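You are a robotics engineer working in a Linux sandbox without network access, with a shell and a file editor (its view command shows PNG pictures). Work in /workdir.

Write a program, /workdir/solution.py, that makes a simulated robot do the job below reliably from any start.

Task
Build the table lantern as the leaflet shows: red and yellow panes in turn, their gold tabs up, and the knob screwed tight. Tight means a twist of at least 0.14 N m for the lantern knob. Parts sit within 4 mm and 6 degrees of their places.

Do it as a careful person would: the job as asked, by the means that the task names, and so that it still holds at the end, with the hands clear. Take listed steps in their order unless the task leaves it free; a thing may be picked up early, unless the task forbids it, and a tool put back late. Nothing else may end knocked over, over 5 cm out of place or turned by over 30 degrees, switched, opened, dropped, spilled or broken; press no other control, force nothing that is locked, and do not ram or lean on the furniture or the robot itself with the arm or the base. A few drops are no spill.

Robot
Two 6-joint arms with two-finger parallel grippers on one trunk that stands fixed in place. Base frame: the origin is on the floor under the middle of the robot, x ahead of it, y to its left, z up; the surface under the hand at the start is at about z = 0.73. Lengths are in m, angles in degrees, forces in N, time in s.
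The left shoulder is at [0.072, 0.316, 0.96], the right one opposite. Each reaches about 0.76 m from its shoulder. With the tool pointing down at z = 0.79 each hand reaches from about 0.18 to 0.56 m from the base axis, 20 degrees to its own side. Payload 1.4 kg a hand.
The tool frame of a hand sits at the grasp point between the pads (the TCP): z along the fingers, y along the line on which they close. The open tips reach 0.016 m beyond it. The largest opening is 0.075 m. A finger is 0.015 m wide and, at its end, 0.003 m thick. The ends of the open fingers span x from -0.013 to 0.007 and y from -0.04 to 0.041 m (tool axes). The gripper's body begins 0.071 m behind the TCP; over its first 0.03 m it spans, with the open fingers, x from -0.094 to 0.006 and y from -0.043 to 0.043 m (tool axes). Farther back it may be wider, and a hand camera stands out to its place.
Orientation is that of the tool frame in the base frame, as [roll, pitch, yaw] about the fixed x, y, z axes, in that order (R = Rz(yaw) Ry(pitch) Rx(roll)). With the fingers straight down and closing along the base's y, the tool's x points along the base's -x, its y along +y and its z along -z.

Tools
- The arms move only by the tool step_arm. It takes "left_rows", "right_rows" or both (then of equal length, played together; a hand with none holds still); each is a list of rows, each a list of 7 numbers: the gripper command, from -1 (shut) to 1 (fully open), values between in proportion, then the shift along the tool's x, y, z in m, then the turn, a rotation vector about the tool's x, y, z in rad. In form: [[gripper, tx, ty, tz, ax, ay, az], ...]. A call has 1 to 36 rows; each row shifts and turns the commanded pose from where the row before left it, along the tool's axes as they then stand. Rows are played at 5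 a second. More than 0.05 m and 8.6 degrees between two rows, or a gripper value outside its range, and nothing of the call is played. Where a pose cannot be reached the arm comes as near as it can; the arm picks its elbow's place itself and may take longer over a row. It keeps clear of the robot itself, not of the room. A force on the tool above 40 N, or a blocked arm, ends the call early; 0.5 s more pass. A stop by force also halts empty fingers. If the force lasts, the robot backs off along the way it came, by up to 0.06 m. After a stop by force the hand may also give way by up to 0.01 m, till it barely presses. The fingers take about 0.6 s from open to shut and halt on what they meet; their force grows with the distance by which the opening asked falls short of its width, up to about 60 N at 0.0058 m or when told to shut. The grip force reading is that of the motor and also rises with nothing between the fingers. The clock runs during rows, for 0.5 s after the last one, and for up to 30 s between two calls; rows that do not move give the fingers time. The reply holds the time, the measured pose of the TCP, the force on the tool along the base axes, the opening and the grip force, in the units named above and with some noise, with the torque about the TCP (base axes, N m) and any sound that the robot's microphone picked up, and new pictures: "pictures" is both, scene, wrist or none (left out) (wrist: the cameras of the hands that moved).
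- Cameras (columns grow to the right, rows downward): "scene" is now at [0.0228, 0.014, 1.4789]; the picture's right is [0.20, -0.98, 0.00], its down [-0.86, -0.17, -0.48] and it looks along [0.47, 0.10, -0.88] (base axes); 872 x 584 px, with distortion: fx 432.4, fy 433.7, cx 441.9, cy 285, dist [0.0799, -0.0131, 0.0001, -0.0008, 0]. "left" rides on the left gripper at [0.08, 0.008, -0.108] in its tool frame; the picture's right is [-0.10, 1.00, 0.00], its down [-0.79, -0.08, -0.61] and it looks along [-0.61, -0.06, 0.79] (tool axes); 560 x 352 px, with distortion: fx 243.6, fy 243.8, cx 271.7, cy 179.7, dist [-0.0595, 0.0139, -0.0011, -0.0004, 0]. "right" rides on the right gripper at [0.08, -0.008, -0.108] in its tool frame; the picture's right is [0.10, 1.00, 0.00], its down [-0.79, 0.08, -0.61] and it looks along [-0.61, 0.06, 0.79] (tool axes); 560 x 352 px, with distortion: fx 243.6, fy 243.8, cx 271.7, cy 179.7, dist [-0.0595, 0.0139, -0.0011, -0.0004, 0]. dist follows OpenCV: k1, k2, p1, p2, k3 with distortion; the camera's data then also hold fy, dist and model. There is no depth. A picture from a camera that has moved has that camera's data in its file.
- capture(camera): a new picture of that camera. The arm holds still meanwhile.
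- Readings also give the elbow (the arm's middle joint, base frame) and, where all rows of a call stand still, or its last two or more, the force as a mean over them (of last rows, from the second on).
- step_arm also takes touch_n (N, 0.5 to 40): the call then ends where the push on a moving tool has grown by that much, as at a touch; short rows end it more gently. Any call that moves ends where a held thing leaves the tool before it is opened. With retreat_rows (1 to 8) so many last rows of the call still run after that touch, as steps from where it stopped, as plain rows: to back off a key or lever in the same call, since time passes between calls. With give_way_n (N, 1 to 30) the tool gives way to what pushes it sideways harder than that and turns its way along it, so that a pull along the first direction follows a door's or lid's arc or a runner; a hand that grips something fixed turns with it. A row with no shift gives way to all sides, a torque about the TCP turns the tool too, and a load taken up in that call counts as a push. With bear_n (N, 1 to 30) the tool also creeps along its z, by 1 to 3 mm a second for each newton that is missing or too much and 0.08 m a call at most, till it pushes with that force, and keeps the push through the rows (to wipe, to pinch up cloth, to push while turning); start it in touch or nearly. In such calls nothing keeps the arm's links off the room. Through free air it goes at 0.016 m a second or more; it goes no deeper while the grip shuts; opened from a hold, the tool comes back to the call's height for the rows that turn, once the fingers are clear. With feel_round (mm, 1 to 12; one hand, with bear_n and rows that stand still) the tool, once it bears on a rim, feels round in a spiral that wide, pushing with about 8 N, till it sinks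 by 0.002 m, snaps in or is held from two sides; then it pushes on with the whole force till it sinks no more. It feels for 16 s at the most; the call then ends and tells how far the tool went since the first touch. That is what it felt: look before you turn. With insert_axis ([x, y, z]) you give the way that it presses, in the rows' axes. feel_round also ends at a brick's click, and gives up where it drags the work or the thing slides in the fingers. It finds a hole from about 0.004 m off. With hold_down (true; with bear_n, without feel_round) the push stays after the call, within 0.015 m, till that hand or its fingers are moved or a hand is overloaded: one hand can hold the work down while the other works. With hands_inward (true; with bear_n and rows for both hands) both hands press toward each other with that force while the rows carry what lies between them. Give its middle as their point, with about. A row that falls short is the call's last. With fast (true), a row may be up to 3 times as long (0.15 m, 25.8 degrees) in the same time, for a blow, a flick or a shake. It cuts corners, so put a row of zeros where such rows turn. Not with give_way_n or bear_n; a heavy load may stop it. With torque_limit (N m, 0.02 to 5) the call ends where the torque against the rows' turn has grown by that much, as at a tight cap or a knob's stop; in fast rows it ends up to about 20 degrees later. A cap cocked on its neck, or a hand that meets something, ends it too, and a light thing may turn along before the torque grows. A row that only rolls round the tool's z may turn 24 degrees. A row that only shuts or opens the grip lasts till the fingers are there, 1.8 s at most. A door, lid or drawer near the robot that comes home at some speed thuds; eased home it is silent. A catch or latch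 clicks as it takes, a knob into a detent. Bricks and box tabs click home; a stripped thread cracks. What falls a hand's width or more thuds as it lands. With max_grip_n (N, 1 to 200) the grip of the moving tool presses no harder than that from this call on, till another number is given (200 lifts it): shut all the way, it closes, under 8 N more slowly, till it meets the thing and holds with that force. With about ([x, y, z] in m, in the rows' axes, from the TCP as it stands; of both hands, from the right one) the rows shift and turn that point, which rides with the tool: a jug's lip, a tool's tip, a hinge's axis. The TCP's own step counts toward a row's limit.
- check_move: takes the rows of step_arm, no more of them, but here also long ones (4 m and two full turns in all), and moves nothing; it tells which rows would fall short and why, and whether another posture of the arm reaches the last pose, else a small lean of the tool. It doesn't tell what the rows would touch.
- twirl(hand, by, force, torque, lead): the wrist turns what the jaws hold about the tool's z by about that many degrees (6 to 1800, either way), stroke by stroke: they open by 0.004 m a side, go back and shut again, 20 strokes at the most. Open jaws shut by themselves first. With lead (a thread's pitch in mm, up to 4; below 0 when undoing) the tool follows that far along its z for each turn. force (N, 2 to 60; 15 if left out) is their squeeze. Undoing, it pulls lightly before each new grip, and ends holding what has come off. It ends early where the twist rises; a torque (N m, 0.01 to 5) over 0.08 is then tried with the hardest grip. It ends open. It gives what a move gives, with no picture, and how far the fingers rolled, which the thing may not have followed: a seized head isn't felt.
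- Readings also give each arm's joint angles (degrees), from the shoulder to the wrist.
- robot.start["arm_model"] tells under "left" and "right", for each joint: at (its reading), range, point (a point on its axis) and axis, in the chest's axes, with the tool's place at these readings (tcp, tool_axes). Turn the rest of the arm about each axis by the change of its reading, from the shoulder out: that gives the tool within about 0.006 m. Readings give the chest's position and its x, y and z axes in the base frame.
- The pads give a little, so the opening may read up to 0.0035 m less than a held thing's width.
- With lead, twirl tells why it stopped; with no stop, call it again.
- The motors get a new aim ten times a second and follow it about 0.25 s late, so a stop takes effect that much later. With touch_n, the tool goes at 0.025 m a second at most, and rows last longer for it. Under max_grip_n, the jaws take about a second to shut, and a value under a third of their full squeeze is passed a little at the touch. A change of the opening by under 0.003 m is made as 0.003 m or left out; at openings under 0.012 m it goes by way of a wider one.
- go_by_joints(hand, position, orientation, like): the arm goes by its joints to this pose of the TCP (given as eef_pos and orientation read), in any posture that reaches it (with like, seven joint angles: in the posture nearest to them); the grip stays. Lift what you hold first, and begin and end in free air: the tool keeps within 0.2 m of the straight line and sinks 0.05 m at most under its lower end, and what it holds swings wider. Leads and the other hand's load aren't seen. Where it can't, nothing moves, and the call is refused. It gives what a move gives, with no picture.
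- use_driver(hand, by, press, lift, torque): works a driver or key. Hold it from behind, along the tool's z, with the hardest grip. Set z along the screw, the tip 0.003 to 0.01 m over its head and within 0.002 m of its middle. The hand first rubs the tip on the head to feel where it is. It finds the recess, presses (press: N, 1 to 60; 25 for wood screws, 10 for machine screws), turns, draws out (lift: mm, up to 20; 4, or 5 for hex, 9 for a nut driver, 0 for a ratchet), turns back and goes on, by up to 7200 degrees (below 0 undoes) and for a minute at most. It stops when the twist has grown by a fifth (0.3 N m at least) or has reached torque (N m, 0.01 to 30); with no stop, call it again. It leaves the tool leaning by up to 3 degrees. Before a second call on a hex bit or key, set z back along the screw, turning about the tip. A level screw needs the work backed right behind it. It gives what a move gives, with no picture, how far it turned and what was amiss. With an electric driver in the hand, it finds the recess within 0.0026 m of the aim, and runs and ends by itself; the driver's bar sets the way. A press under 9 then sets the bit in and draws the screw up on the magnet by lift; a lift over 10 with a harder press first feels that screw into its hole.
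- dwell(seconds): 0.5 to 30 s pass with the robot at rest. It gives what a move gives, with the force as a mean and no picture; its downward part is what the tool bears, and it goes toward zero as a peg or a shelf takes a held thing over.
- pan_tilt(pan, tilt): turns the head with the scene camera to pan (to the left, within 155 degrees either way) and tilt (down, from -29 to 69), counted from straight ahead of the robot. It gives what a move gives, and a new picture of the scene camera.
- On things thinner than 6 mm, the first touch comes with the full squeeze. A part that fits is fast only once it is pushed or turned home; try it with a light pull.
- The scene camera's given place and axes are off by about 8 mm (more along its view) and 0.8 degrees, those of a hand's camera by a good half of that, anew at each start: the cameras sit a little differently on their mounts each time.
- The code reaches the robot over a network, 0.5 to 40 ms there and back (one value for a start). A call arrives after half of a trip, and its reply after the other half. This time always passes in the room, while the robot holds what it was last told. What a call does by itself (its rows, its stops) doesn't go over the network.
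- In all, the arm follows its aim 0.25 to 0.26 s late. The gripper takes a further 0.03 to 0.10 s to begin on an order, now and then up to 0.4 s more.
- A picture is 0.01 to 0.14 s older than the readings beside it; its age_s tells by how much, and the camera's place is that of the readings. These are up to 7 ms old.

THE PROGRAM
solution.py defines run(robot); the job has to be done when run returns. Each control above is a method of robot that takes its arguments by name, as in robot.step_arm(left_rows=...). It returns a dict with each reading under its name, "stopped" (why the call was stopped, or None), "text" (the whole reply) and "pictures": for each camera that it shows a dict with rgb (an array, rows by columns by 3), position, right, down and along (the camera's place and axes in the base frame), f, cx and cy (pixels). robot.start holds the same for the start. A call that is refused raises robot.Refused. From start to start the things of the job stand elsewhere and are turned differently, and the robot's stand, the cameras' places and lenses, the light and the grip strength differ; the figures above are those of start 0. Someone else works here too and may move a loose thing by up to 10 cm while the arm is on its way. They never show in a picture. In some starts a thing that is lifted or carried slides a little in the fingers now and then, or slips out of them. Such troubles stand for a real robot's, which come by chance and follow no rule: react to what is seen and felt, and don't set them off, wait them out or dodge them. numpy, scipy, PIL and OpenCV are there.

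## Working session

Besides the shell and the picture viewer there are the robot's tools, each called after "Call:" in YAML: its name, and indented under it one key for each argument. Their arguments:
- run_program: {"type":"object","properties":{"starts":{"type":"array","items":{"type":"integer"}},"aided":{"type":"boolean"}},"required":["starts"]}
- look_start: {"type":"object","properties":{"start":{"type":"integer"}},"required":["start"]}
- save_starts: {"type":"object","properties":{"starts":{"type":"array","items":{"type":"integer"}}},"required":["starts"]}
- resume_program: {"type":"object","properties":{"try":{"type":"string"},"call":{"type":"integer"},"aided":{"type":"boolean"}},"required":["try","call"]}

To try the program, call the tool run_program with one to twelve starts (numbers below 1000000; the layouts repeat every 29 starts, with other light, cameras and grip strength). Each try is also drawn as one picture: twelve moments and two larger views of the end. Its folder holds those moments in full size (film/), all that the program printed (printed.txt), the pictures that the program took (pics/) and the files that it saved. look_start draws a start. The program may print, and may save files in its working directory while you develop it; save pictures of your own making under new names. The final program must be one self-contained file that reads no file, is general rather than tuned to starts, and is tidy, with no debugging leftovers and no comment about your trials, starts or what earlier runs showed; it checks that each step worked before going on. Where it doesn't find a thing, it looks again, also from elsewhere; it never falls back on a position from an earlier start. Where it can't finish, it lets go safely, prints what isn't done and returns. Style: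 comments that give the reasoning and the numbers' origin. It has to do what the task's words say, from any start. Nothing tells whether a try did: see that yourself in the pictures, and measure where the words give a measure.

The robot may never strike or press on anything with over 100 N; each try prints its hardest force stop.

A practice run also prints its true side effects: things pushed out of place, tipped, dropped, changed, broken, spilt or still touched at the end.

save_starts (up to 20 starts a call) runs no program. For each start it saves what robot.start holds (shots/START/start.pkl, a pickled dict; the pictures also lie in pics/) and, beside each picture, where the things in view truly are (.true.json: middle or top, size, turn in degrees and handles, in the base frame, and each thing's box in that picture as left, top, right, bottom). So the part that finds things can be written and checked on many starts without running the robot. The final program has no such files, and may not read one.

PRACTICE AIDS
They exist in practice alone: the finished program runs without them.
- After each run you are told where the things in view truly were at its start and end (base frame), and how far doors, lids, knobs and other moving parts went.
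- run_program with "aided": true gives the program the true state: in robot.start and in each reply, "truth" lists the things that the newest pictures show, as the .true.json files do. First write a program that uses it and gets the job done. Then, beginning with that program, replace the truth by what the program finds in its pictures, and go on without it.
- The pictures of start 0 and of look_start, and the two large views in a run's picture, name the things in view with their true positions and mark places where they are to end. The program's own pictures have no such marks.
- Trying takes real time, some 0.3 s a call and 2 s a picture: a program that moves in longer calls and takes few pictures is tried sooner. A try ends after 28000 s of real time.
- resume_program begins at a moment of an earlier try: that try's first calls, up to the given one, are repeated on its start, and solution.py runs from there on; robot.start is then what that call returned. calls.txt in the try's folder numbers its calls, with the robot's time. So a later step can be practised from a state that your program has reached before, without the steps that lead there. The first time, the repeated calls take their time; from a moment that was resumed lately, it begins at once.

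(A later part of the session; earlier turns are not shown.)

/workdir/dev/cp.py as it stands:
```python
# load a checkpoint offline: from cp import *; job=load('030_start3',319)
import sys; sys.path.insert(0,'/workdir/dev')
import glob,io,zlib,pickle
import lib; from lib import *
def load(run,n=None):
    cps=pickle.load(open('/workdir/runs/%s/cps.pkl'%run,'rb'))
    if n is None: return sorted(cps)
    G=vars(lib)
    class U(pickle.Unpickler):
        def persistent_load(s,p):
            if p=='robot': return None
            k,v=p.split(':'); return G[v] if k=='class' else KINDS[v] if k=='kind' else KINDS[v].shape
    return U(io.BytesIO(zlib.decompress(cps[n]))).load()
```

```bash
cd /workdir; cat dev/lg.sh; cat dev/ov.py | head -40; cat dev/crop.py
```

```text
#!/bin/sh
# lg.sh RUN from to [pattern of 'see' lines to keep]
awk -v a=$2 -v b=$3 -v p="${4:-NOTHING}" '{n=substr($1,2)+0} n>=a && n<=b && ($3!="see" || $4 ~ p)' /workdir/runs/$1/dev.txt | sed -E 's/ +/ /g; s/\[ /[/g; s/ \]/]/g; s/-0\.([] ])/0\1/g; s/([0-9])\.([] ])/\1\2/g' | cut -c1-${W:-200}
# overlay of the observations of a run: python3 dev/ov.py RUN N... -> view/ov.png  (S=scale, RAW=1 no overlay, PRE=1 forecasts, C=cols)
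import sys; sys.path.insert(0,'/workdir/dev')
from lib import *
def rundir(r): return sorted(glob.glob('/workdir/runs/'+r+('' if '_' in r else '*')))[0]
def pics_of(run):
    log=pickle.load(open(run+'/log.pkl','rb')); files=sorted(glob.glob(run+'/pics/*.png'),key=lambda f:int(os.path.basename(f).split('_')[0]))
    out={}
    byc={c:[f for f in files if f.endswith('_'+c+'.png') and not os.path.basename(f).startswith('000')] for c in ('left','right','scene')}
    seq={c:[] for c in byc}
    for name,kw,r in log[1:]:
        for c,p in (r.get('pictures') or {}).items(): seq[c].append((r.get('_n'),p))
    for c in byc:
        for (n,p),f in zip(seq[c][::-1],byc[c][::-1]): out[n]=(f,p)
    return out
def view_of(f,p): return View({**p,'rgb':cv2.imread(f)[...,::-1]})
if __name__=='__main__':
    run=rundir(sys.argv[1]); P=pics_of(run); obs=pickle.load(open(run+'/obs.pkl','rb'))
    ims=[]; s=float(os.environ.get('S',1.5))
    for n in map(int,sys.argv[2:]):
        v=view_of(*P[n]); last={}
        for o in obs:
            if o['n']==n and (len(o['names'])==1 and not o['finding'] or os.environ.get('ALL')):
                for nm,rel in zip(o['names'],o['rel']): last[nm]=o['T0' if os.environ.get('PRE') else 'T']@rel
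        items=[] if os.environ.get('RAW') else [(KINDS[k.rstrip('0123456789')].shape,T) for k,T in last.items()]
        box=eval(os.environ.get('BOX','None'))
        ims.append(draw(v,items,box=box,s=s,flip='scene' not in P[n][0]))
    mont(ims,int(os.environ.get('C',2 if len(ims)>1 else 1)),'/workdir/view/ov.png',labels=sys.argv[2:])
# head pictures cropped around the lantern: crop.py RUN n...
import sys; sys.path.insert(0,'/workdir/dev')
from ov import *
import cp
run=rundir(sys.argv[1]); P=pics_of(run); name=os.path.basename(run); job=cp.load(name,cp.load(name)[-1]); ims=[]; labels=[]
for n in map(int,sys.argv[2:]):
    n=min((k for k in P if 'scene' in P[k][0]),key=lambda k:abs(k-n)); v=view_of(*P[n])
    u=v.project(apply(inv(job.head.world()),job.foot.world()[:3,3]+0.08*Z)).astype(int); im=cv2.imread(P[n][0])[u[1]-75:u[1]+75,u[0]-75:u[0]+75]
    ims.append(cv2.resize((255*(im/255)**.7).astype('uint8'),None,fx=3,fy=3,interpolation=cv2.INTER_CUBIC)); labels.append(str(n))
mont(ims,4,'/workdir/view/ov.png',labels=labels)
```

```bash
cd /workdir; W=175 sh dev/lg.sh 040_start43 503 582 "pane0|crown"
```

```text
[503 953s] see crown True r#501 0.76/1122 l#502 0.79/1435 s#503 0.69/109 r#501 0.76/1127 l#502 0.79/1431 s#503 0.70/111 d [0 0 0 0 0 0] 
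[503 953s] < insert None rel [-0.9 -0.4 0.2 0.2 -0.3 0.1]
[503 953s] CHECKPOINT 503 cpu 314
[503 953s] > add_one [pane0 pane1 pane2 pane3 pane4 pane5]
[504 953s] see pane0 True s#504 0.70/263 d [0 -0.1 0 0 0 0] 
[504 953s] > watch right [403.6 -71.5 921.7] 0.4363 2.832 . []
[505 959s] < watch True q [2 -2 107 56 -49 -66] d 0.28
[505 959s] > take pane0 plan(left w60)
[507 966s] see pane0 True l#507 0.85/455 d [0 0.6 -0.3 -0.1 0 0.2] 
[508 967s] line to [590.5 317 920.3] miss [-1.5 -1 -0.8 -0.1 0.1 -0.1] F [1 0 3] w 0.0 gap 72.4
[509 967s] see pane0 True l#509 0.83/543 d [0.1 0.1 -0.1 0 0.3 0.1] 
[510 970s] line to [591.2 317.1 895.3] miss [0 0.4 -1.8 0.2 0.1 0.1] F [0 1 2] w 0.0 gap 72.4
[510 970s] settle [0 -0.4 1.8] -> [0 -0.4 1.8] max 0.4 in 0
[512 973s] shut 20 gap 59.7
[513 976s] line to [590.7 317.4 933.7] miss [0.1 -0.1 2.1 0 -0.4 0] F [-1 0 -2] w 0.3 gap 59.7
[514 982s] > insert pane0 crown [63.7 -36.8 -129] yaw 60.0 tilt 0.0
[517 982s] see crown True r#515 0.76/1244 s#517 0.80/909 r#515 0.77/1262 s#517 0.80/911 d [0 0 0 0 0 0] 
[517 982s] see pane0 True r#515 0.96/409 l#516 0.67/610 s#517 0.82/136 r#515 0.96/408 l#516 0.82/685 s#517 0.98/137 d [-1.5 -1.2 -6.6 -0.6 -0.1 2.8] 
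[518 985s] line to [399.5 -68.9 1059] miss [1.1 1.2 0.1 0 0.1 -0.1] F [4 -6 3] w 0.3 gap 59.2
[521 985s] see crown True r#519 0.76/1227 s#521 0.77/896 r#519 0.76/1237 s#521 0.78/897 d [0 0 0 0 0 0] 
[521 985s] see pane0 True r#519 0.77/426 l#520 0.75/687 s#521 0.83/143 r#519 0.89/429 l#520 0.80/682 s#521 0.82/142 d [-0.3 0.1 0.1 0 0 0.8] 
[522 989s] settle [-0.7 -1.7 -0.9] -> [0.3 0.3 -0.1] max 0.5 in 1
[522 989s] > sink pane0 crown [63.7 -36.8 -129] yaw 60.0 tilt 0.0
[524 992s] < sink False rel [-2.9 -3.3 140.9 -0.2 0.6 0.4]
[525 993s] line to [399.6 -68.8 1059] miss [0.5 0.9 -2.1 0.3 0.2 0.1] F [3 -4 1] w 0.3 gap 59.2
[528 993s] see crown True r#526 0.76/1226 s#528 0.80/896 r#526 0.76/1232 s#528 0.79/897 d [0 0 0 0 0 0] 
[528 993s] see pane0 True r#526 0.86/426 l#527 0.81/687 s#528 0.90/144 d [0.3 0.4 -0.1 0 -0.1 1.3] 
[537 1004s] settle [-0.6 -2.7 1.9] -> [0 -0.6 -2] max 0.7 in 9
[537 1004s] > sink pane0 crown [63.7 -36.8 -129] yaw 60.0 tilt 0.0
[540 1009s] line to [400.2 -69.4 1045.8] miss [0.1 0.4 6.8 -1 -0.6 0.3] F [2 -4 4] w 0.3 gap 59.2
[540 1009s] < sink False rel [-2.2 -1.8 139.1 -0.9 0.8 0.3]
[541 1010s] line to [399.6 -68.7 1059.1] miss [0.4 0.1 0.5 -0.3 -0.1 0.1] F [-4 6 -5] w 0.3 gap 59.2
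[544 1010s] see crown True r#542 0.75/1234 s#544 0.79/892 r#542 0.76/1234 s#544 0.77/892 d [0 0 0 0 0 0] 
[544 1010s] see pane0 True r#542 0.88/428 l#543 0.77/682 s#544 0.89/147 d [-2.1 0.9 0.1 0.2 0.5 1.7] 
[548 1016s] settle [0.6 0.2 -1.6] -> [0.1 -0.1 0] max 0.9 in 4
[548 1016s] > sink pane0 crown [63.7 -36.8 -129] yaw 60.0 tilt 0.0
[550 1019s] < sink False rel [-1.2 -0.8 140.7 0.3 0 1.6]
[551 1020s] line to [400.2 -68.8 1058.9] miss [-0.4 0.4 0.1 0 0 -0.2] F [5 -7 4] w 0.3 gap 59.2
[554 1020s] see crown True r#552 0.73/1223 s#554 0.73/888 r#552 0.77/1229 s#554 0.75/893 d [0 0 0 0 0 0] 
[554 1020s] see pane0 True r#552 0.85/429 l#553 0.71/680 s#554 0.85/153 r#552 0.90/428 l#553 0.63/680 s#554 0.84/151 d [-1.2 0.4 0.3 0 0.1 1.8] 
[561 1029s] settle [2.7 -1.3 -0.6] -> [-0.3 0.7 -1.5] max 0.9 in 7
[561 1029s] > sink pane0 crown [63.7 -36.8 -129] yaw 60.0 tilt 0.0
[563 1032s] < sink False rel [-2.9 -4.3 141.4 -0.9 0.6 1.4]
[564 1034s] line to [401.1 -69 1058.7] miss [0 0.8 -0.2 0.3 0.2 0] F [-1 -2 -3] w 0.3 gap 59.2
[567 1034s] see crown True r#565 0.74/1221 s#567 0.75/896 r#565 0.76/1229 s#567 0.77/891 d [0 0 0 0 0 0] 
[567 1034s] see pane0 True r#565 0.85/425 l#566 0.73/680 s#567 0.83/153 r#565 0.84/307 l#566 0.73/678 s#567 0.83/154 d [-0.5 0.2 0 0 0 1.7] 
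[569 1038s] settle [-1 -0.9 -0.6] -> [-0.1 -0.2 -0.5] max 0.7 in 2
[569 1038s] > sink pane0 crown [63.7 -36.8 -129] yaw 60.0 tilt 0.0
[571 1041s] < sink False rel [-2.3 -1.7 141.2 -0.3 0.2 1.1]
[572 1042s] line to [401.7 -69.1 1058.8] miss [0.6 -1.3 -2.4 0.1 0 0.3] F [3 -6 3] w 0.3 gap 59.2
[575 1042s] see crown True r#573 0.72/1231 s#575 0.74/901 r#573 0.76/1251 s#575 0.75/903 d [0 0 0 0 0 0] 
[575 1042s] see pane0 True r#573 0.81/434 l#574 0.69/675 s#575 0.85/155 r#573 0.75/307 l#574 0.72/678 s#575 0.87/159 d [-0.9 0.4 0 0.1 0.2 1.3] 
[579 1049s] settle [2.4 -0.5 1.7] -> [0.2 0.6 -0.9] max 0.8 in 4
[579 1049s] > sink pane0 crown [63.7 -36.8 -129] yaw 60.0 tilt 0.0
[581 1052s] < sink False rel [-3.4 -4.8 140.9 -0.5 0.1 1.2]
[581 1052s] TROUBLE in insert the pane does not go into its seat
[581 1052s] > take_stock None
[581 1052s] > withdraw
[582 1053s] > park left
```

```bash
cd /workdir; export OMP_NUM_THREADS=1 OPENBLAS_NUM_THREADS=1; S=1.3 C=2 python3 dev/ov.py 040_start43 516 519 574 573
```

```text
(no output)
```

View /workdir/view/ov.png

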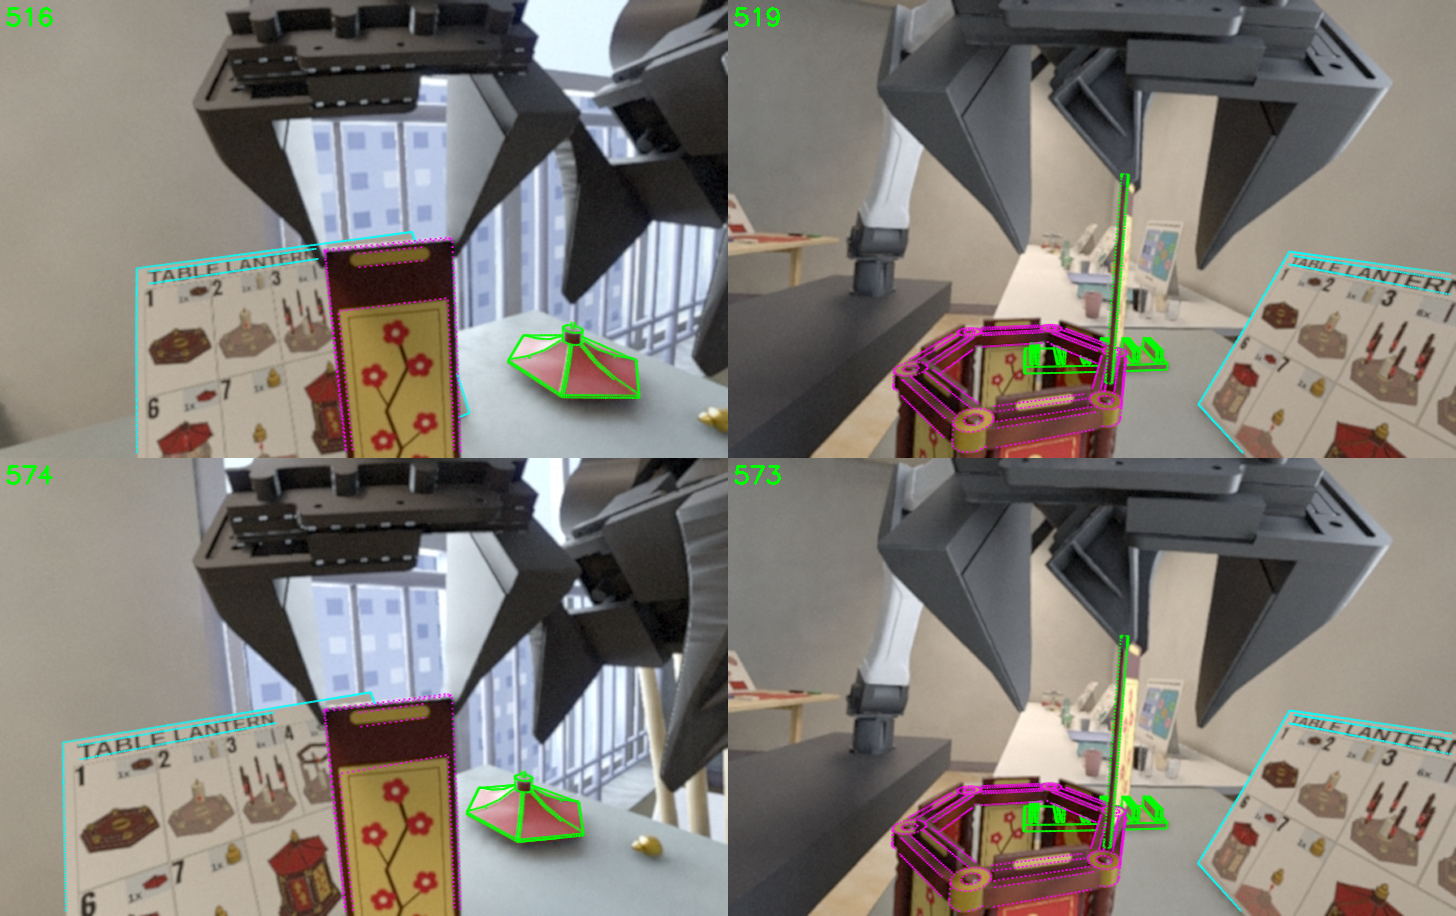

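```bash
cd /workdir; export OMP_NUM_THREADS=1 OPENBLAS_NUM_THREADS=1; BOX="(215,30,295,240)" S=4.5 C=6 python3 dev/ov.py 040_start43 515 519 526 542 552 573; cp view/ov.png view/ov1.png; BOX="(180,60,340,200)" S=3.2 C=3 python3 dev/ov.py 040_start43 516 520 527 543 553 574
```

```text
(no output)
```

View /workdir/view/ov1.png

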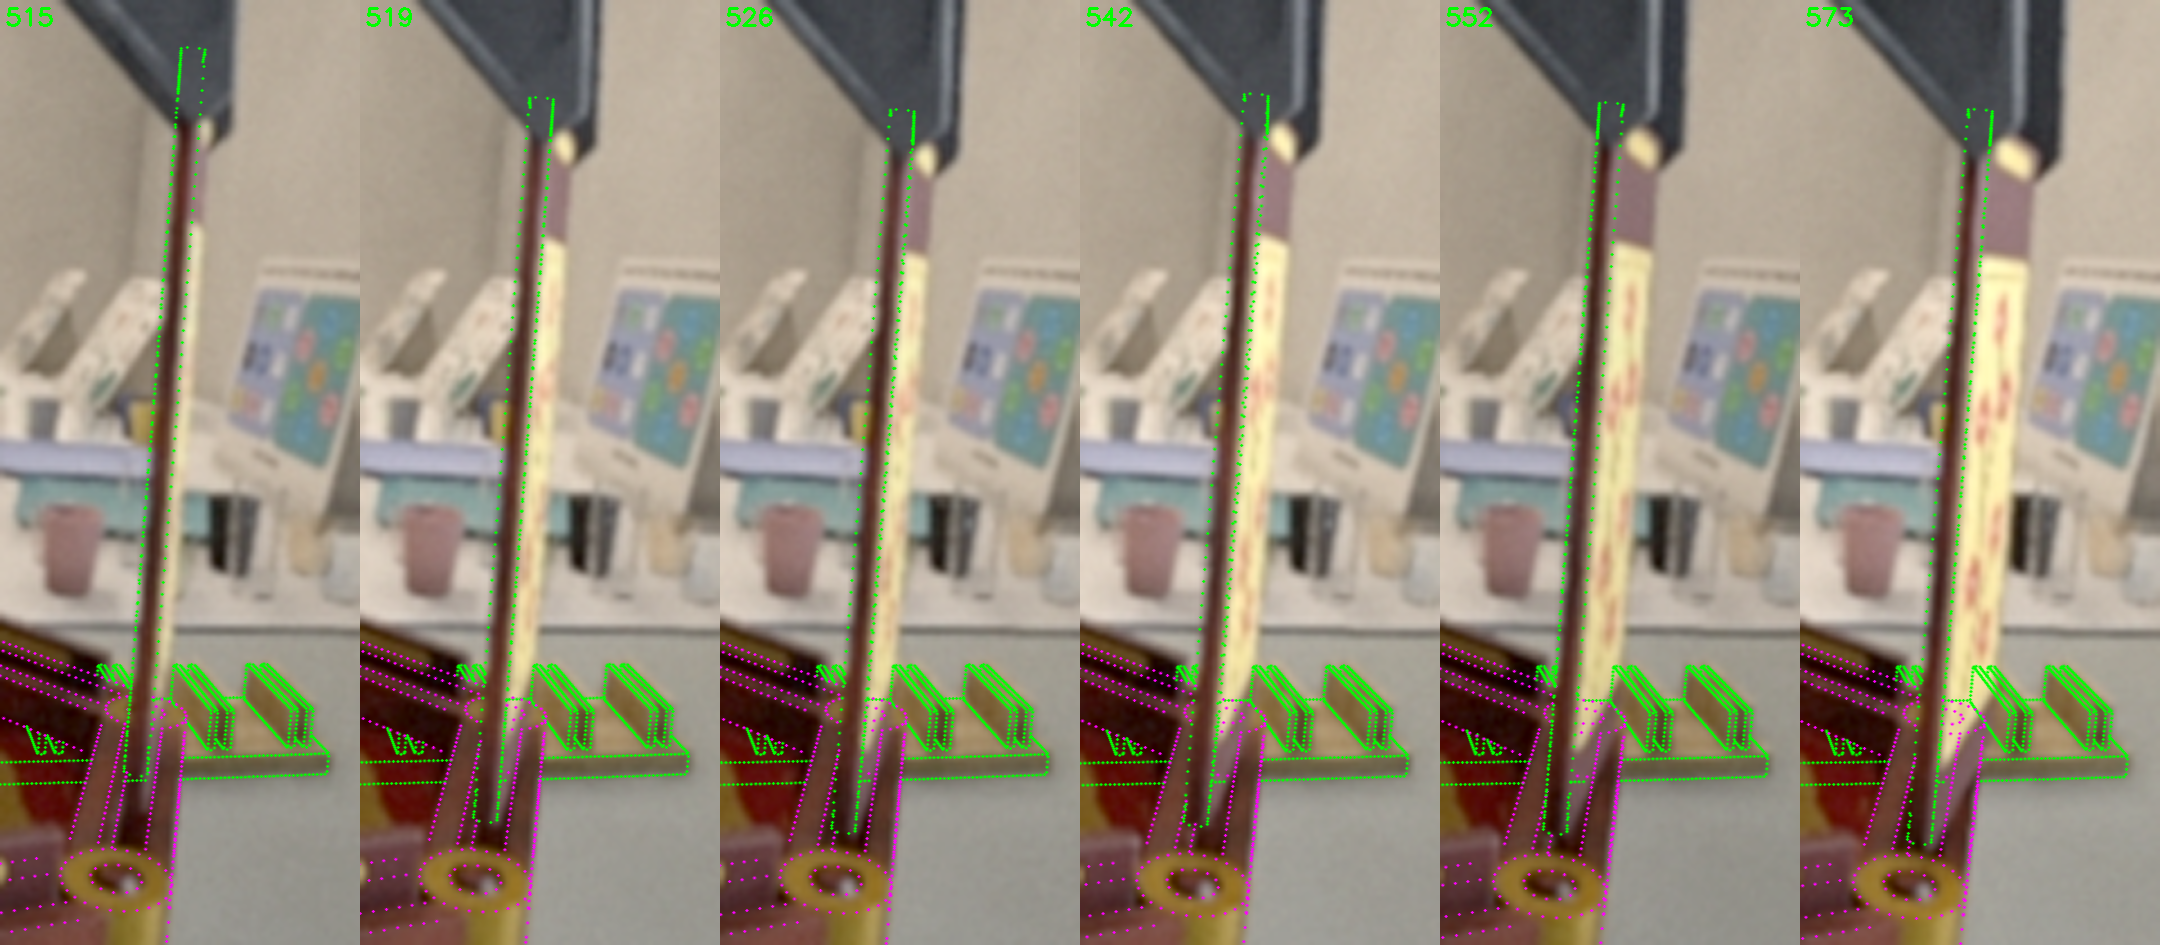

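View /workdir/view/ov.png

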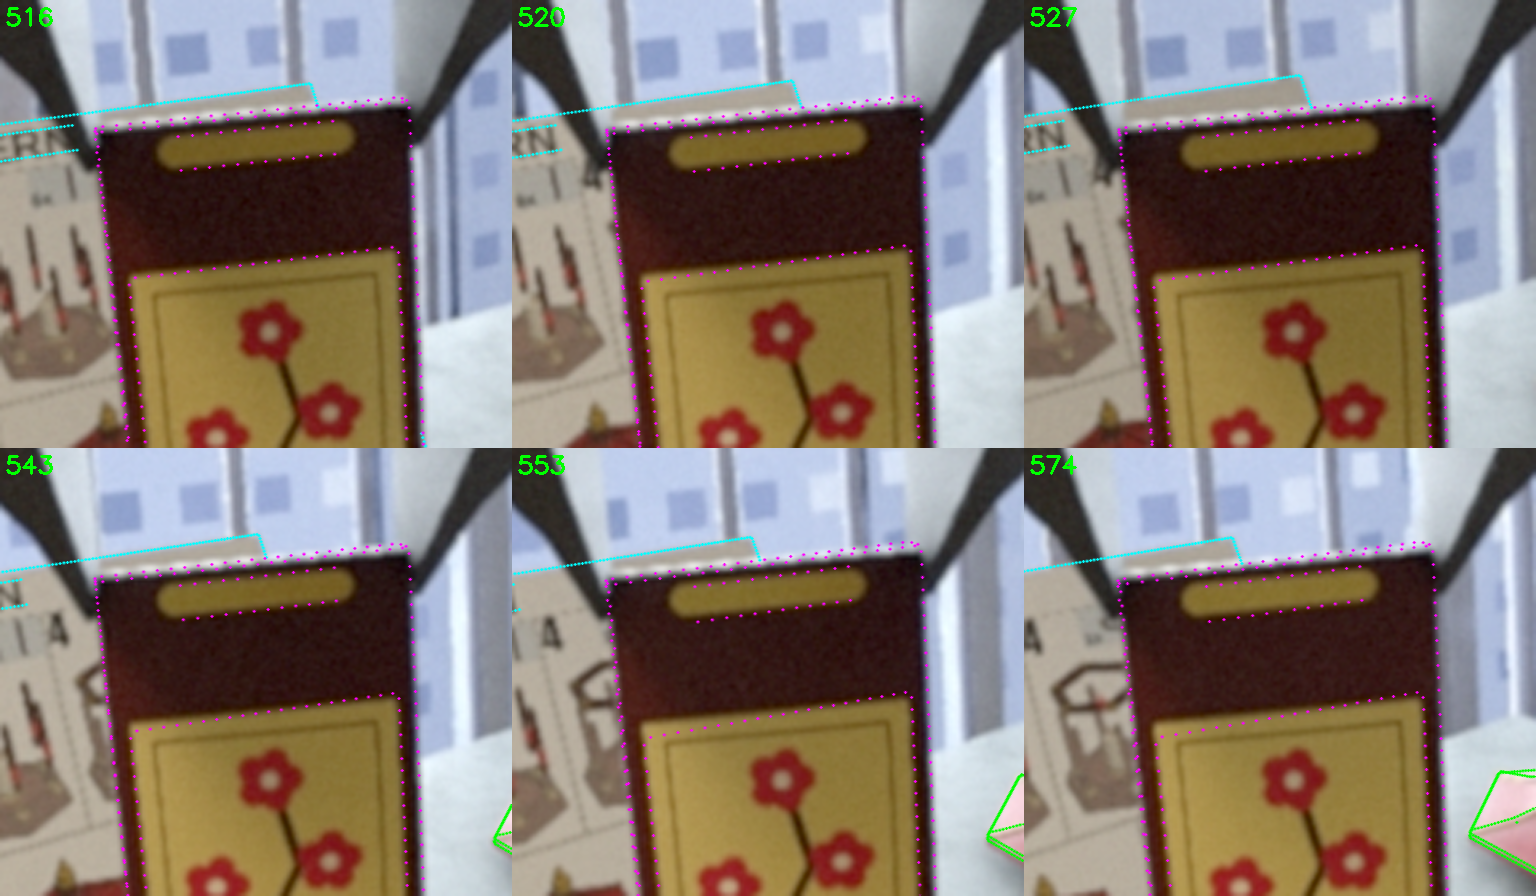

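```bash
cd /workdir; ls; wc -l src/*; cat build.sh; ls dev runs
```

```text
build.sh
dev
pics
runs
shots
solution.py
src
src_v1
src_v2
src_v3
src_v4
src_v5
src_v6
src_v7
src_v8
src_v9
start0
view
   111 src/a_head.py
   141 src/b_shape.py
   198 src/c_parts.py
   190 src/d_view.py
    72 src/e_a_kin.py
    92 src/e_parts_how.py
   175 src/f_belief.py
   117 src/g_arm.py
   280 src/h_eyes.py
   304 src/i_moves.py
   267 src/j_hands.py
   424 src/k_job.py
  2371 total
#!/bin/sh
# build.sh            -> final solution.py ; build.sh EXP -> with dev hooks and dev/EXP.py
cd /workdir
if [ -z "$1" ]; then cat src/*.py > solution.py; else cat src/*.py dev/hooks.py $(for e in "$@"; do echo dev/$e.py; done) > solution.py; fi
python3 -c "import ast;ast.parse(open('solution.py').read())" && wc -l solution.py
dev:
aided.py
base.py
bl.py
cal.py
cmp.py
common.py
cp.py
crop.py
d1.py
d2.py
d3.py
e1.py
e10.py
e11.py
e12.py
e13.py
e14.py
e2.py
e3.py
e4.py
e5.py
e6.py
e7.py
e8.py
e9.py
edit.py
events.py
f1.py
f2.py
f3.py
f4.py
fake.py
fd.py
few.py
fixp.py
fr2.py
fr3.py
fr4.py
fric.py
full.py
gd.py
gd2.py
heads.pkl
hooks.py
k6.py
kg.py
kin.py
kn.py
last.py
lay.py
lean.py
lg.sh
lib.py
models.py
mont.py
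ov.py
p1.py
p2.py
p3.py
p9.py
playback.py
pm.py
pm2.py
pnp_004_start4.pkl
pnp_005_start27.pkl
pnp_005_start28.pkl
probe.py
probe_eval.py
r1.py
r2.py
r3.py
r4.py
r5.py
r6.py
r7.py
r8.py
res.py
res_n
rp.py
s1.py
shapefit.py
sim.py
sk.py
st.py
surv.py
t1.pkl
t1.py
t10.py
t2.py
t3.py
t4.py
t5.py
t6.py
t7.py
t8.py
t9.py
top.py
tr.py
tri.py
truefound.py
tv.py
tw.py
w1.py

runs:
002_start1
004_start4
005_start27
005_start28
006_start27
007_start27
008_start27
009_start27
010_start27
011_start27
012_start27
013_start27
014_start27
015_start27
016_start27
017_start27
018_start27
019_start27
020_start27
021_start27
022_start27
023_start27
024_start0
024_start1
024_start2
024_start3
024_start4
024_start5
025_start10
025_start11
025_start12
025_start13
025_start14
025_start15
025_start16
025_start17
025_start6
025_start7
025_start8
025_start9
026_start18
026_start19
026_start20
026_start21
026_start22
026_start23
026_start24
026_start25
026_start26
026_start27
026_start28
027_start0
027_start2
027_start27
027_start8
028_start1
028_start3
028_start4
028_start5
029_start1
029_start3
029_start4
029_start5
030_start1
030_start10
030_start3
030_start7
031_start7
032_start35
032_start38
032_start42
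032_start46
033_start62
033_start64
033_start67
033_start71
033_start72
033_start76
033_start77
033_start83
034_start29
034_start30
034_start31
034_start32
034_start34
034_start37
034_start39
034_start40
034_start41
034_start44
034_start93
035_start29
036_start45
036_start49
036_start50
036_start51
036_start52
036_start53
036_start55
036_start56
036_start57
036_start58
036_start65
036_start68
037_start50
038_start50
039_start56
040_start100
040_start104
040_start122
040_start33
040_start43
040_start47
040_start48
040_start54
040_start59
040_start79
040_start87
040_start96
```

```bash
cd /workdir; cat src/a_head* src/b_shape* src/c_parts*
```

```text
import itertools
from collections import namedtuple
from functools import lru_cache

import cv2
import numpy as np
from scipy.spatial import ConvexHull, cKDTree
from scipy.spatial.transform import Rotation

MM = 0.001
DEG = np.pi / 180
EYE = np.eye(4)
X, Y, Z = np.eye(3)


# ---------------------------------------------------------------- rigid motions

def rot(vector):
    """Rotation matrix of a rotation vector (Rodrigues)."""
    return cv2.Rodrigues(np.asarray(vector, float))[0]


def rotvec(matrix):
    return Rotation.from_matrix(matrix[:3, :3]).as_rotvec()


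def pose(place=(0, 0, 0), turn=None):
    """4 x 4 pose from a place and a rotation (matrix or rotation vector)."""
    T = np.eye(4)
    T[:3, 3] = place
    if turn is not None:
        T[:3, :3] = turn if np.ndim(turn) == 2 else rot(turn)
    return T


def inv(T):
    return pose(-T[:3, :3].T @ T[:3, 3], T[:3, :3].T)


def apply(T, points):
    return np.asarray(points) @ T[:3, :3].T + T[:3, 3]


def nudge(T, step):
    """T shifted and turned by a small step given in its own axes."""
    return T @ pose(step[:3], step[3:])


def step_between(A, B):
    """The step, in A's axes, that nudges A to B."""
    D = inv(A) @ B
    return np.r_[D[:3, 3], rotvec(D)]


def adjoint(T):
    """Takes a small step in T's axes to the same motion in the outer axes."""
    R = T[:3, :3]
    return np.block([[R, np.cross(T[:3, 3], R.T).T], [0 * R, R]])


def spread(shift, turn):
    """Standard deviations of a pose from mm and degrees (one number or three each)."""
    return np.r_[np.ones(3) * shift * MM, np.ones(3) * turn * DEG]


def doubt(shift, turn, at=EYE):
    """Covariance of a pose that is off by so many mm and degrees in the frame `at`."""
    root = adjoint(at) * spread(shift, turn)
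    return root @ root.T


def raised(T, height):
    return pose(height * Z) @ T


def backed(tools, height):
    """Tool poses (... x 4 x 4) raised within the plane between the jaws, so that these keep clear of what they straddle."""
    tools, across = tools.copy(), tools[..., :3, 1]
    tools[..., :3, 3] += height * (Z - across * across[..., 2:])
    return tools


def spins(count):
    return np.array([pose(turn=2 * np.pi * k / count * Z) for k in range(count)])


def gap_between(A, B):
    """Shift and turn, in the outer axes, that take pose A to pose B."""
    return np.r_[B[:3, 3] - A[:3, 3], rotvec(B[:3, :3] @ A[:3, :3].T)]


def unit(v):
    return v / np.linalg.norm(v, axis=-1, keepdims=True)


def heading(angle):
    return np.array([np.cos(angle), np.sin(angle), 0.0])


def yaw_of(T):
    return np.arctan2(T[1, 0], T[0, 0])


def tilt_of(T):
    return np.arccos(np.clip(T[2, 2], -1, 1))


def wrap(angle, period=2 * np.pi):
    return (angle + period / 2) % period - period / 2


# ---------------------------------------------------------------- shapes

class Shape:
    """A rigid thing: the edges that show in a picture, and convex solids that hide and collide."""

    SPACING = 2.5 * MM      # between edge points: 2 to 4 pixels in a hand camera

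    def __init__(self):
        self.points = np.zeros((0, 3))
        self.tangents = np.zeros((0, 3))
        self.faces = np.zeros((0, 3))       # for a marking, the normal of the face that it is on
        self.lathes = []
        self.planes = np.zeros((0, 4))
        self.first_plane = []
        self.solids = []
        self.corners = np.zeros((0, 3))
        self.skin = np.zeros((0, 3))

    def add_edges(self, points, tangents, at, face=0 * Z):
        self.points = np.vstack([self.points, apply(at, points)])
        self.tangents = np.vstack([self.tangents, tangents @ at[:3, :3].T])
        self.faces = np.vstack([self.faces, np.tile(at[:3, :3] @ face, (len(points), 1))])

    def line(self, a, b, at=EYE, face=0 * Z):
        a, b = np.asarray(a, float), np.asarray(b, float)
        count = max(1, int(np.linalg.norm(b - a) / self.SPACING))
        share = (np.arange(count)[:, None] + 0.5) / count
        self.add_edges(a + share * (b - a), np.tile(unit(b - a), (count, 1)), at, face)

    def loop(self, corners, at=EYE, face=0 * Z):
        for a, b in zip(corners, np.roll(corners, -1, axis=0)):
            self.line(a, b, at, face)

    def circle(self, radius, z, at=EYE):
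        angle = np.linspace(0, 2 * np.pi, max(12, int(2 * np.pi * radius / self.SPACING)), endpoint=False)
        c, s = np.cos(angle), np.sin(angle)
        self.add_edges(np.c_[radius * c, radius * s, z + 0 * c], np.c_[-s, c, 0 * c], at)

    def solid(self, corners, at=EYE):
        corners = apply(at, corners)
        hull = ConvexHull(corners)
        planes = np.unique(hull.equations.round(6), axis=0)
        self.first_plane.append(len(self.planes))
        self.planes = np.vstack([self.planes, planes])
        self.solids.append(corners)
        self.corners = np.vstack(self.solids)
        # Points all over the surface, one to a cell of 6 mm, stand for the solid as an obstacle.
        shares = np.array([(i, j, 24 - i - j) for i in range(25) for j in range(25 - i)]) / 24
        points = np.vstack([corners, *(shares @ corners[hull.simplices])])
        self.skin = np.vstack([self.skin, points[np.unique(points // (6 * MM), axis=0, return_index=True)[1]]])

    def prism(self, outline, z0, z1, at=EYE, edges=True):
        low, high = (np.c_[outline, np.full(len(outline), z)] for z in (z0, z1))
        self.solid(np.vstack([low, high]), at)
        if edges:
            self.loop(low, at)
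            self.loop(high, at)
            for a, b in zip(low, high):
                self.line(a, b, at)

    def lathe(self, profile, at=EYE, solid=True):
        """A convex turned body from (radius, z) pairs; its outline depends on the view."""
        if solid:
            self.solid(np.vstack([np.c_[polygon(r, 10), np.full(10, z)] for r, z in profile]), at)
        for (r0, z0), (r1, z1) in zip(profile, profile[1:]):
            count = max(1, int(np.hypot(r1 - r0, z1 - z0) / self.SPACING))
            share = (np.arange(count) + 0.5) / count
            self.lathes.append((at, r0 + share * (r1 - r0), z0 + share * (z1 - z0), (r1 - r0) / (z1 - z0)))

    def edges(self, eye):
        """All edge points and their tangents as seen from a place in the shape's own frame."""
        # At a grazing view, markings crowd so that they would be mistaken for the face's own edges.
        plain = (unit(eye - self.points) * self.faces).sum(axis=1) >= 0.3 * np.linalg.norm(self.faces, axis=1)
        points, tangents = [self.points[plain]], [self.tangents[plain]]
        for at, r, z, slope in self.lathes:
            e = apply(inv(at), eye)
            # On the outline the surface normal (cos a, sin a, -slope) is square to the line of sight.
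            cosine = (r + slope * (e[2] - z)) / max(np.hypot(e[0], e[1]), 1e-6)
            ok = np.abs(cosine) < 1
            for side in (-1, 1):
                a = np.arctan2(e[1], e[0]) + side * np.arccos(cosine[ok])
                c, s = np.cos(a), np.sin(a)
                points.append(apply(at, np.c_[r[ok] * c, r[ok] * s, z[ok]]))
                tangents.append(unit(np.c_[slope * c, slope * s, 1 + 0 * c]) @ at[:3, :3].T)
        return np.vstack(points), np.vstack(tangents)

    def hides(self, points, eye, grow):
        """Which of the lines from the points to the eye pass through the shape, grown by so much."""
        if not self.first_plane:
            return np.zeros(len(points), bool)
        normals, offsets = self.planes[:, :3], self.planes[:, 3] - grow
        start = (points @ normals.T + offsets).astype(np.float32)
        change = (normals @ eye + offsets).astype(np.float32) - start
        crossing = -start / np.where(np.abs(change) < 1e-9, 1e-9, change)
        enter = np.maximum.reduceat(np.where(change < 0, crossing, 0), self.first_plane, axis=1)
        leave = np.minimum.reduceat(np.where(change >= 0, crossing, 1), self.first_plane, axis=1)
        return (np.maximum(enter, 0) < np.minimum(leave, 1)).any(axis=1)

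    def distance(self, points):
        """A lower bound of each point's distance from the shape; below 0 inside it."""
        heights = points @ self.planes[:, :3].T + self.planes[:, 3]
        return np.maximum.reduceat(heights, self.first_plane, axis=1).min(axis=1)


class Group:
    """Several shapes, as (shape, pose) pairs, that are matched to a picture as one."""

    def __init__(self, members):
        self.members = members
        self.skin = np.vstack([apply(T, shape.skin) for shape, T in members])

    def edges(self, eye):
        each = [(T, *shape.edges(apply(inv(T), eye))) for shape, T in self.members]
        return np.vstack([apply(T, points) for T, points, _ in each]), np.vstack([along @ T[:3, :3].T for T, _, along in each])

    def hides(self, points, eye, grow):
        hidden = np.zeros(len(points), bool)
        for shape, T in self.members:
            hidden[~hidden] = shape.hides(apply(inv(T), points[~hidden]), apply(inv(T), eye), grow)
        return hidden


def nearest(bodies, points, least):
    """The distance between (shape, pose) pairs and points, up to `least`."""
    for shape, T in bodies:
        corners = apply(T, shape.corners)
        near = points[((points > corners.min(axis=0) - least) & (points < corners.max(axis=0) + least)).all(axis=1)]
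        if len(near):
            least = min(least, shape.distance(apply(inv(T), near)).min())
    return least


def polygon(radius, count=6):
    angle = np.arange(count) * 2 * np.pi / count
    return radius * np.c_[np.cos(angle), np.sin(angle)]


def rectangle(length, width):
    return np.array([[1, 1], [-1, 1], [-1, -1], [1, -1]]) * [length / 2, width / 2]




# ---------------------------------------------------------------- the parts
# Sizes are in mm, measured in calibrated pictures. Each part's frame has z up from its bottom;
# the hexagons have a corner on x.

TABLE, JAW_SPAN = 0.73, 0.075
TABLE_SIZE = np.array([0.7, 1.19])
SOCKETS = [pose(85 * MM * heading(k * 60 * DEG)) for k in range(6)]
# A slot's y points outward, as a pane's does, and its x along the side.
SLOTS = [pose(73.6 * MM * heading((k * 60 + 30) * DEG), (k - 1) * 60 * DEG * Z) for k in range(6)]
COLLARS = [pose(np.array([55 * i, 27 * j, 20]) * MM) for i in (-1, 0, 1) for j in (-1, 1)]
BAYS = [pose(np.array([0, 50 * i - 125, 14]) * MM) for i in range(6)]
FLOOR, CROWN, PANE = np.array([26, 155, 153]) * MM      # the foot's floor and the crown's seat over the table; a pane's height


def mm(*values):
    return np.array(values, float) * MM


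def add_rails(shape, profile, edges):
    """The pair of rails on each side of a hexagon, from (distance to the slot's middle, z) pairs."""
    for at in SLOTS:
        for side in (-1, 1):
            shape.solid(mm(*[(x, side * y, z) for y, z in profile for x in (-35, 35)]), at)
            for y, z in edges:
                shape.line(mm(-31, side * y, z), mm(31, side * y, z), at)


def foot_shape():
    shape = Shape()
    shape.prism(polygon(112 * MM), 2.3 * MM, 11.8 * MM)
    shape.prism(polygon(106.1 * MM), 16.5 * MM, 26.2 * MM)
    for radius, top, at in [(24.7, 38, EYE)] + [(11.1, 40, at) for at in SOCKETS]:
        shape.lathe(mm((radius, 26.2), (radius, top)), at)
        shape.circle(radius * MM, top * MM, at)
    add_rails(shape, [(3, 26.2), (3, 35.3), (5.8, 37.3), (8.3, 37.3), (8.3, 26.2)], [(5.8, 37.3), (8.3, 37.3), (8.3, 26.2)])
    return shape


def crown_shape():
    shape = Shape()
    for at in SOCKETS:
        shape.lathe(mm((11.1, 0), (11.1, 11.7)), at)
        for radius, z in mm((11.1, 0), (11.1, 11.7), (5.1, 11.7)):
            shape.circle(radius, z, at)
    add_rails(shape, [(3.2, 0), (3.2, 9.7), (5, 11.7), (11, 11.7), (11, 0)], [(3.2, 0), (5, 11.7), (11, 11.7), (11, 0)])
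    return shape


def candle_shape():
    shape = Shape()
    shape.lathe(mm((17.7, 0), (18.8, 2), (18.8, 68), (17.7, 70)))
    shape.circle(18.3 * MM, 0.7 * MM)
    shape.circle(18.3 * MM, 69.5 * MM)
    shape.lathe(mm((2, 74), (5, 81), (1, 94)))
    return shape


def post_shape():
    shape = Shape()
    for radius, low, high in [(4.5, 1, 13), (7.5, 13, 22), (7.5, 42, 99), (7.5, 119, 128), (4.5, 128, 140)]:
        shape.lathe(mm((radius, low), (radius, high)))
    for radius, z in mm((3.8, 0), (7.5, 13), (7.5, 128), (3.8, 141)):
        shape.circle(radius, z)
    shape.prism(polygon(6.5 * MM, 8), 13 * MM, 128 * MM, edges=False)
    return shape


def stand_shape():
    shape = Shape()
    shape.prism(rectangle(150 * MM, 95 * MM), 0, 17 * MM)
    for at in COLLARS:
        shape.lathe(mm((10.7, -3), (10.7, 14)), at)
        shape.circle(10.7 * MM, 14 * MM, at)
    return shape


def pane_shape():
    shape = Shape()
    shape.prism(rectangle(59.6 * MM, 5 * MM), 0, PANE)
    for y in (-2.5, 2.5):
        shape.loop(mm((-26.3, y, 14.5), (26.3, y, 14.5), (26.3, y, 124.5), (-26.3, y, 124.5)), face=np.sign(y) * Y)
        for z in (144.3, 150.7):
            shape.line(mm(-16, y, z), mm(16, y, z), face=np.sign(y) * Y)
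    return shape


def ground_shape():
    """The rim of a pane's picture, where only the ground colour shows."""
    shape = Shape()
    shape.prism(rectangle(59.6 * MM, 5 * MM), 0, PANE, edges=False)
    for y in (-2.5, 2.5):
        shape.loop(mm((-22, y, 20), (22, y, 20), (22, y, 119), (-22, y, 119)), face=np.sign(y) * Y)
    return shape


def rack_shape():
    shape = Shape()
    shape.prism(rectangle(84 * MM, 284 * MM), 0, 12.4 * MM)
    for at in BAYS:
        for y in (-5, 5):
            shape.prism(rectangle(73 * MM, 4 * MM), 0, 23 * MM, at @ pose(mm(0, y, 0)))
    return shape


def roof_shape(whole=True):
    """Not whole: only the boss and its stud count in a picture."""
    shape = Shape()
    for radius, low, high in mm((70.3, 0, 8.2), (79, 8.2, 23.3), (108, 23.3, 27.1)):
        shape.prism(polygon(radius), low, high, edges=whole)
    ridge = mm((107.2, 27.2), (73.6, 34.1), (44.4, 45.7), (17.7, 64.3))
    for (r0, z0), (r1, z1) in zip(ridge, ridge[1:]):
        shape.solid(np.vstack([np.c_[polygon(r), np.full(6, z - MM)] for r, z in ((r0, z0), (r1, z1))]))
        for corner in spins(6) if whole else []:
            rod = corner @ pose([r0, 0, z0], np.arctan2(r1 - r0, z1 - z0) * Y)
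            shape.lathe([(1.8 * MM, 0), (1.8 * MM, np.hypot(r1 - r0, z1 - z0))], rod, solid=False)
    shape.lathe(mm((14.7, 64.5), (14.7, 86.5)))
    shape.circle(14.7 * MM, 64.5 * MM)
    shape.circle(14.7 * MM, 86.5 * MM)
    shape.lathe(mm((2.7, 86.5), (2.7, 97), (1.7, 99)))
    return shape


def knob_shape():
    shape = Shape()
    shape.lathe(mm((14, 0), (14, 16), (5.7, 21.4)))
    shape.lathe(mm((5.7, 21.4), (8.3, 27.2), (2.6, 36.5)))
    for radius, z in mm((14, 0), (14, 16), (2.6, 36.5)):
        shape.circle(radius, z)
    return shape


def leaflet_shape():
    """An A3 board that leans back, with the edges of its title and of the hexagon printed on it."""
    shape, board = Shape(), pose(turn=31 * DEG * Y)
    shape.loop(mm((0, 212, 0), (0, -212, 0), (0, -212, 301), (0, 212, 301)), board)
    shape.loop(np.c_[np.zeros(6), polygon(55 * MM) + mm(-142, 63)], board)
    for z in (277, 294):
        shape.line(mm(0, 198, z), mm(0, -34, z), board)
    for y, z in itertools.product(np.arange(-159, 160, 106), (50, 150, 251)):
        shape.prism(rectangle(6 * MM, 106 * MM), -50 * MM, 50 * MM, board @ pose(mm(3.5, y, z)), edges=False)
    return shape


def table_shape():
    """The far edge and the two sides; the near edge may lie under the robot's platform."""
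    shape, corners = Shape(), np.c_[rectangle(*TABLE_SIZE), np.zeros(4)]
    for a, b in ((1, 0), (0, 3), (3, 2)):
        shape.line(corners[a], corners[b])
    return shape


@lru_cache(maxsize=None)
def jaw_shape(gap):
    """Fingers and gripper body in the tool's frame, at an opening in mm."""
    shape = Shape()
    for side in (-1, 1):
        def corners(*points):
            return mm(*[(x, side * (gap / 2 + y), z) for x, y, z in points])

        # Cross-sections: z, the far edge's x, the pad's y, the back's y. The near face is at x = 6.
        sections = [(15, -7, -0.6, 2.9), (-12.3, -31, 0.9, 7.3), (-50, -66, 3, 23.1), (-66, -80, 4, 27)]
        for pair in zip(sections, sections[1:]):
            shape.solid(corners(*[(x, y, z) for z, far, pad, back in pair for x in (6, far) for y in (pad, back)]))
        lines = [((6, 2.85, 12.8), (6, 7.3, -12.3)), ((6, 7.3, -12.3), (6, 23.1, -50))]
        if gap > 30:
            lines += [((-6.8, -0.58, 12.8), (-47, 2.1, -30)), ((6, -0.58, 12.8), (6, 3, -50))]
        for line in lines:
            shape.line(*corners(*line))
    shape.solid(mm(*[(x, y, z) for x in (-94, 7) for y in (-52, 52) for z in (-65, -100)]))
    return shape


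def wrist_shape():
    """The gripper's motor and the hand camera on its stalk, in the tool's frame."""
    shape = Shape()
    shape.prism(polygon(40 * MM, 8), -200 * MM, -100 * MM, pose(mm(-44, 0, 0)), edges=False)
    shape.prism(rectangle(34 * MM, 48 * MM), -28 * MM, 3 * MM, pose(mm(80, 0, -108), -37.6 * DEG * Y), edges=False)
    shape.solid(mm(*[(x, y, z) for x in (-10, 85) for y in (-15, 15) for z in (-115, -145)]))
    return shape


def link_shape(length, near, far):
    """A link along z; it stands out by `near` on the inside of the arm's bend and by `far` outside."""
    shape = Shape()
    shape.solid(mm(*[(x, y, z) for x in (near, -far) for y in (-38, 38) for z in (-35, length + 35)]))
    return shape


def trunk_shape():
    """The robot's own platform and the pole of its head, in the room's frame."""
    shape = Shape()
    for y in np.arange(-387, 388, 86):
        shape.prism(rectangle(130 * MM, 86 * MM), 0.77, 0.872, pose(mm(97, y, 0)), edges=False)
    for z in np.arange(0.87, 1.5, 0.1):
        shape.prism(polygon(36 * MM, 8), z, z + 0.1, pose(mm(-55, 0, 0)), edges=False)
    return shape
```

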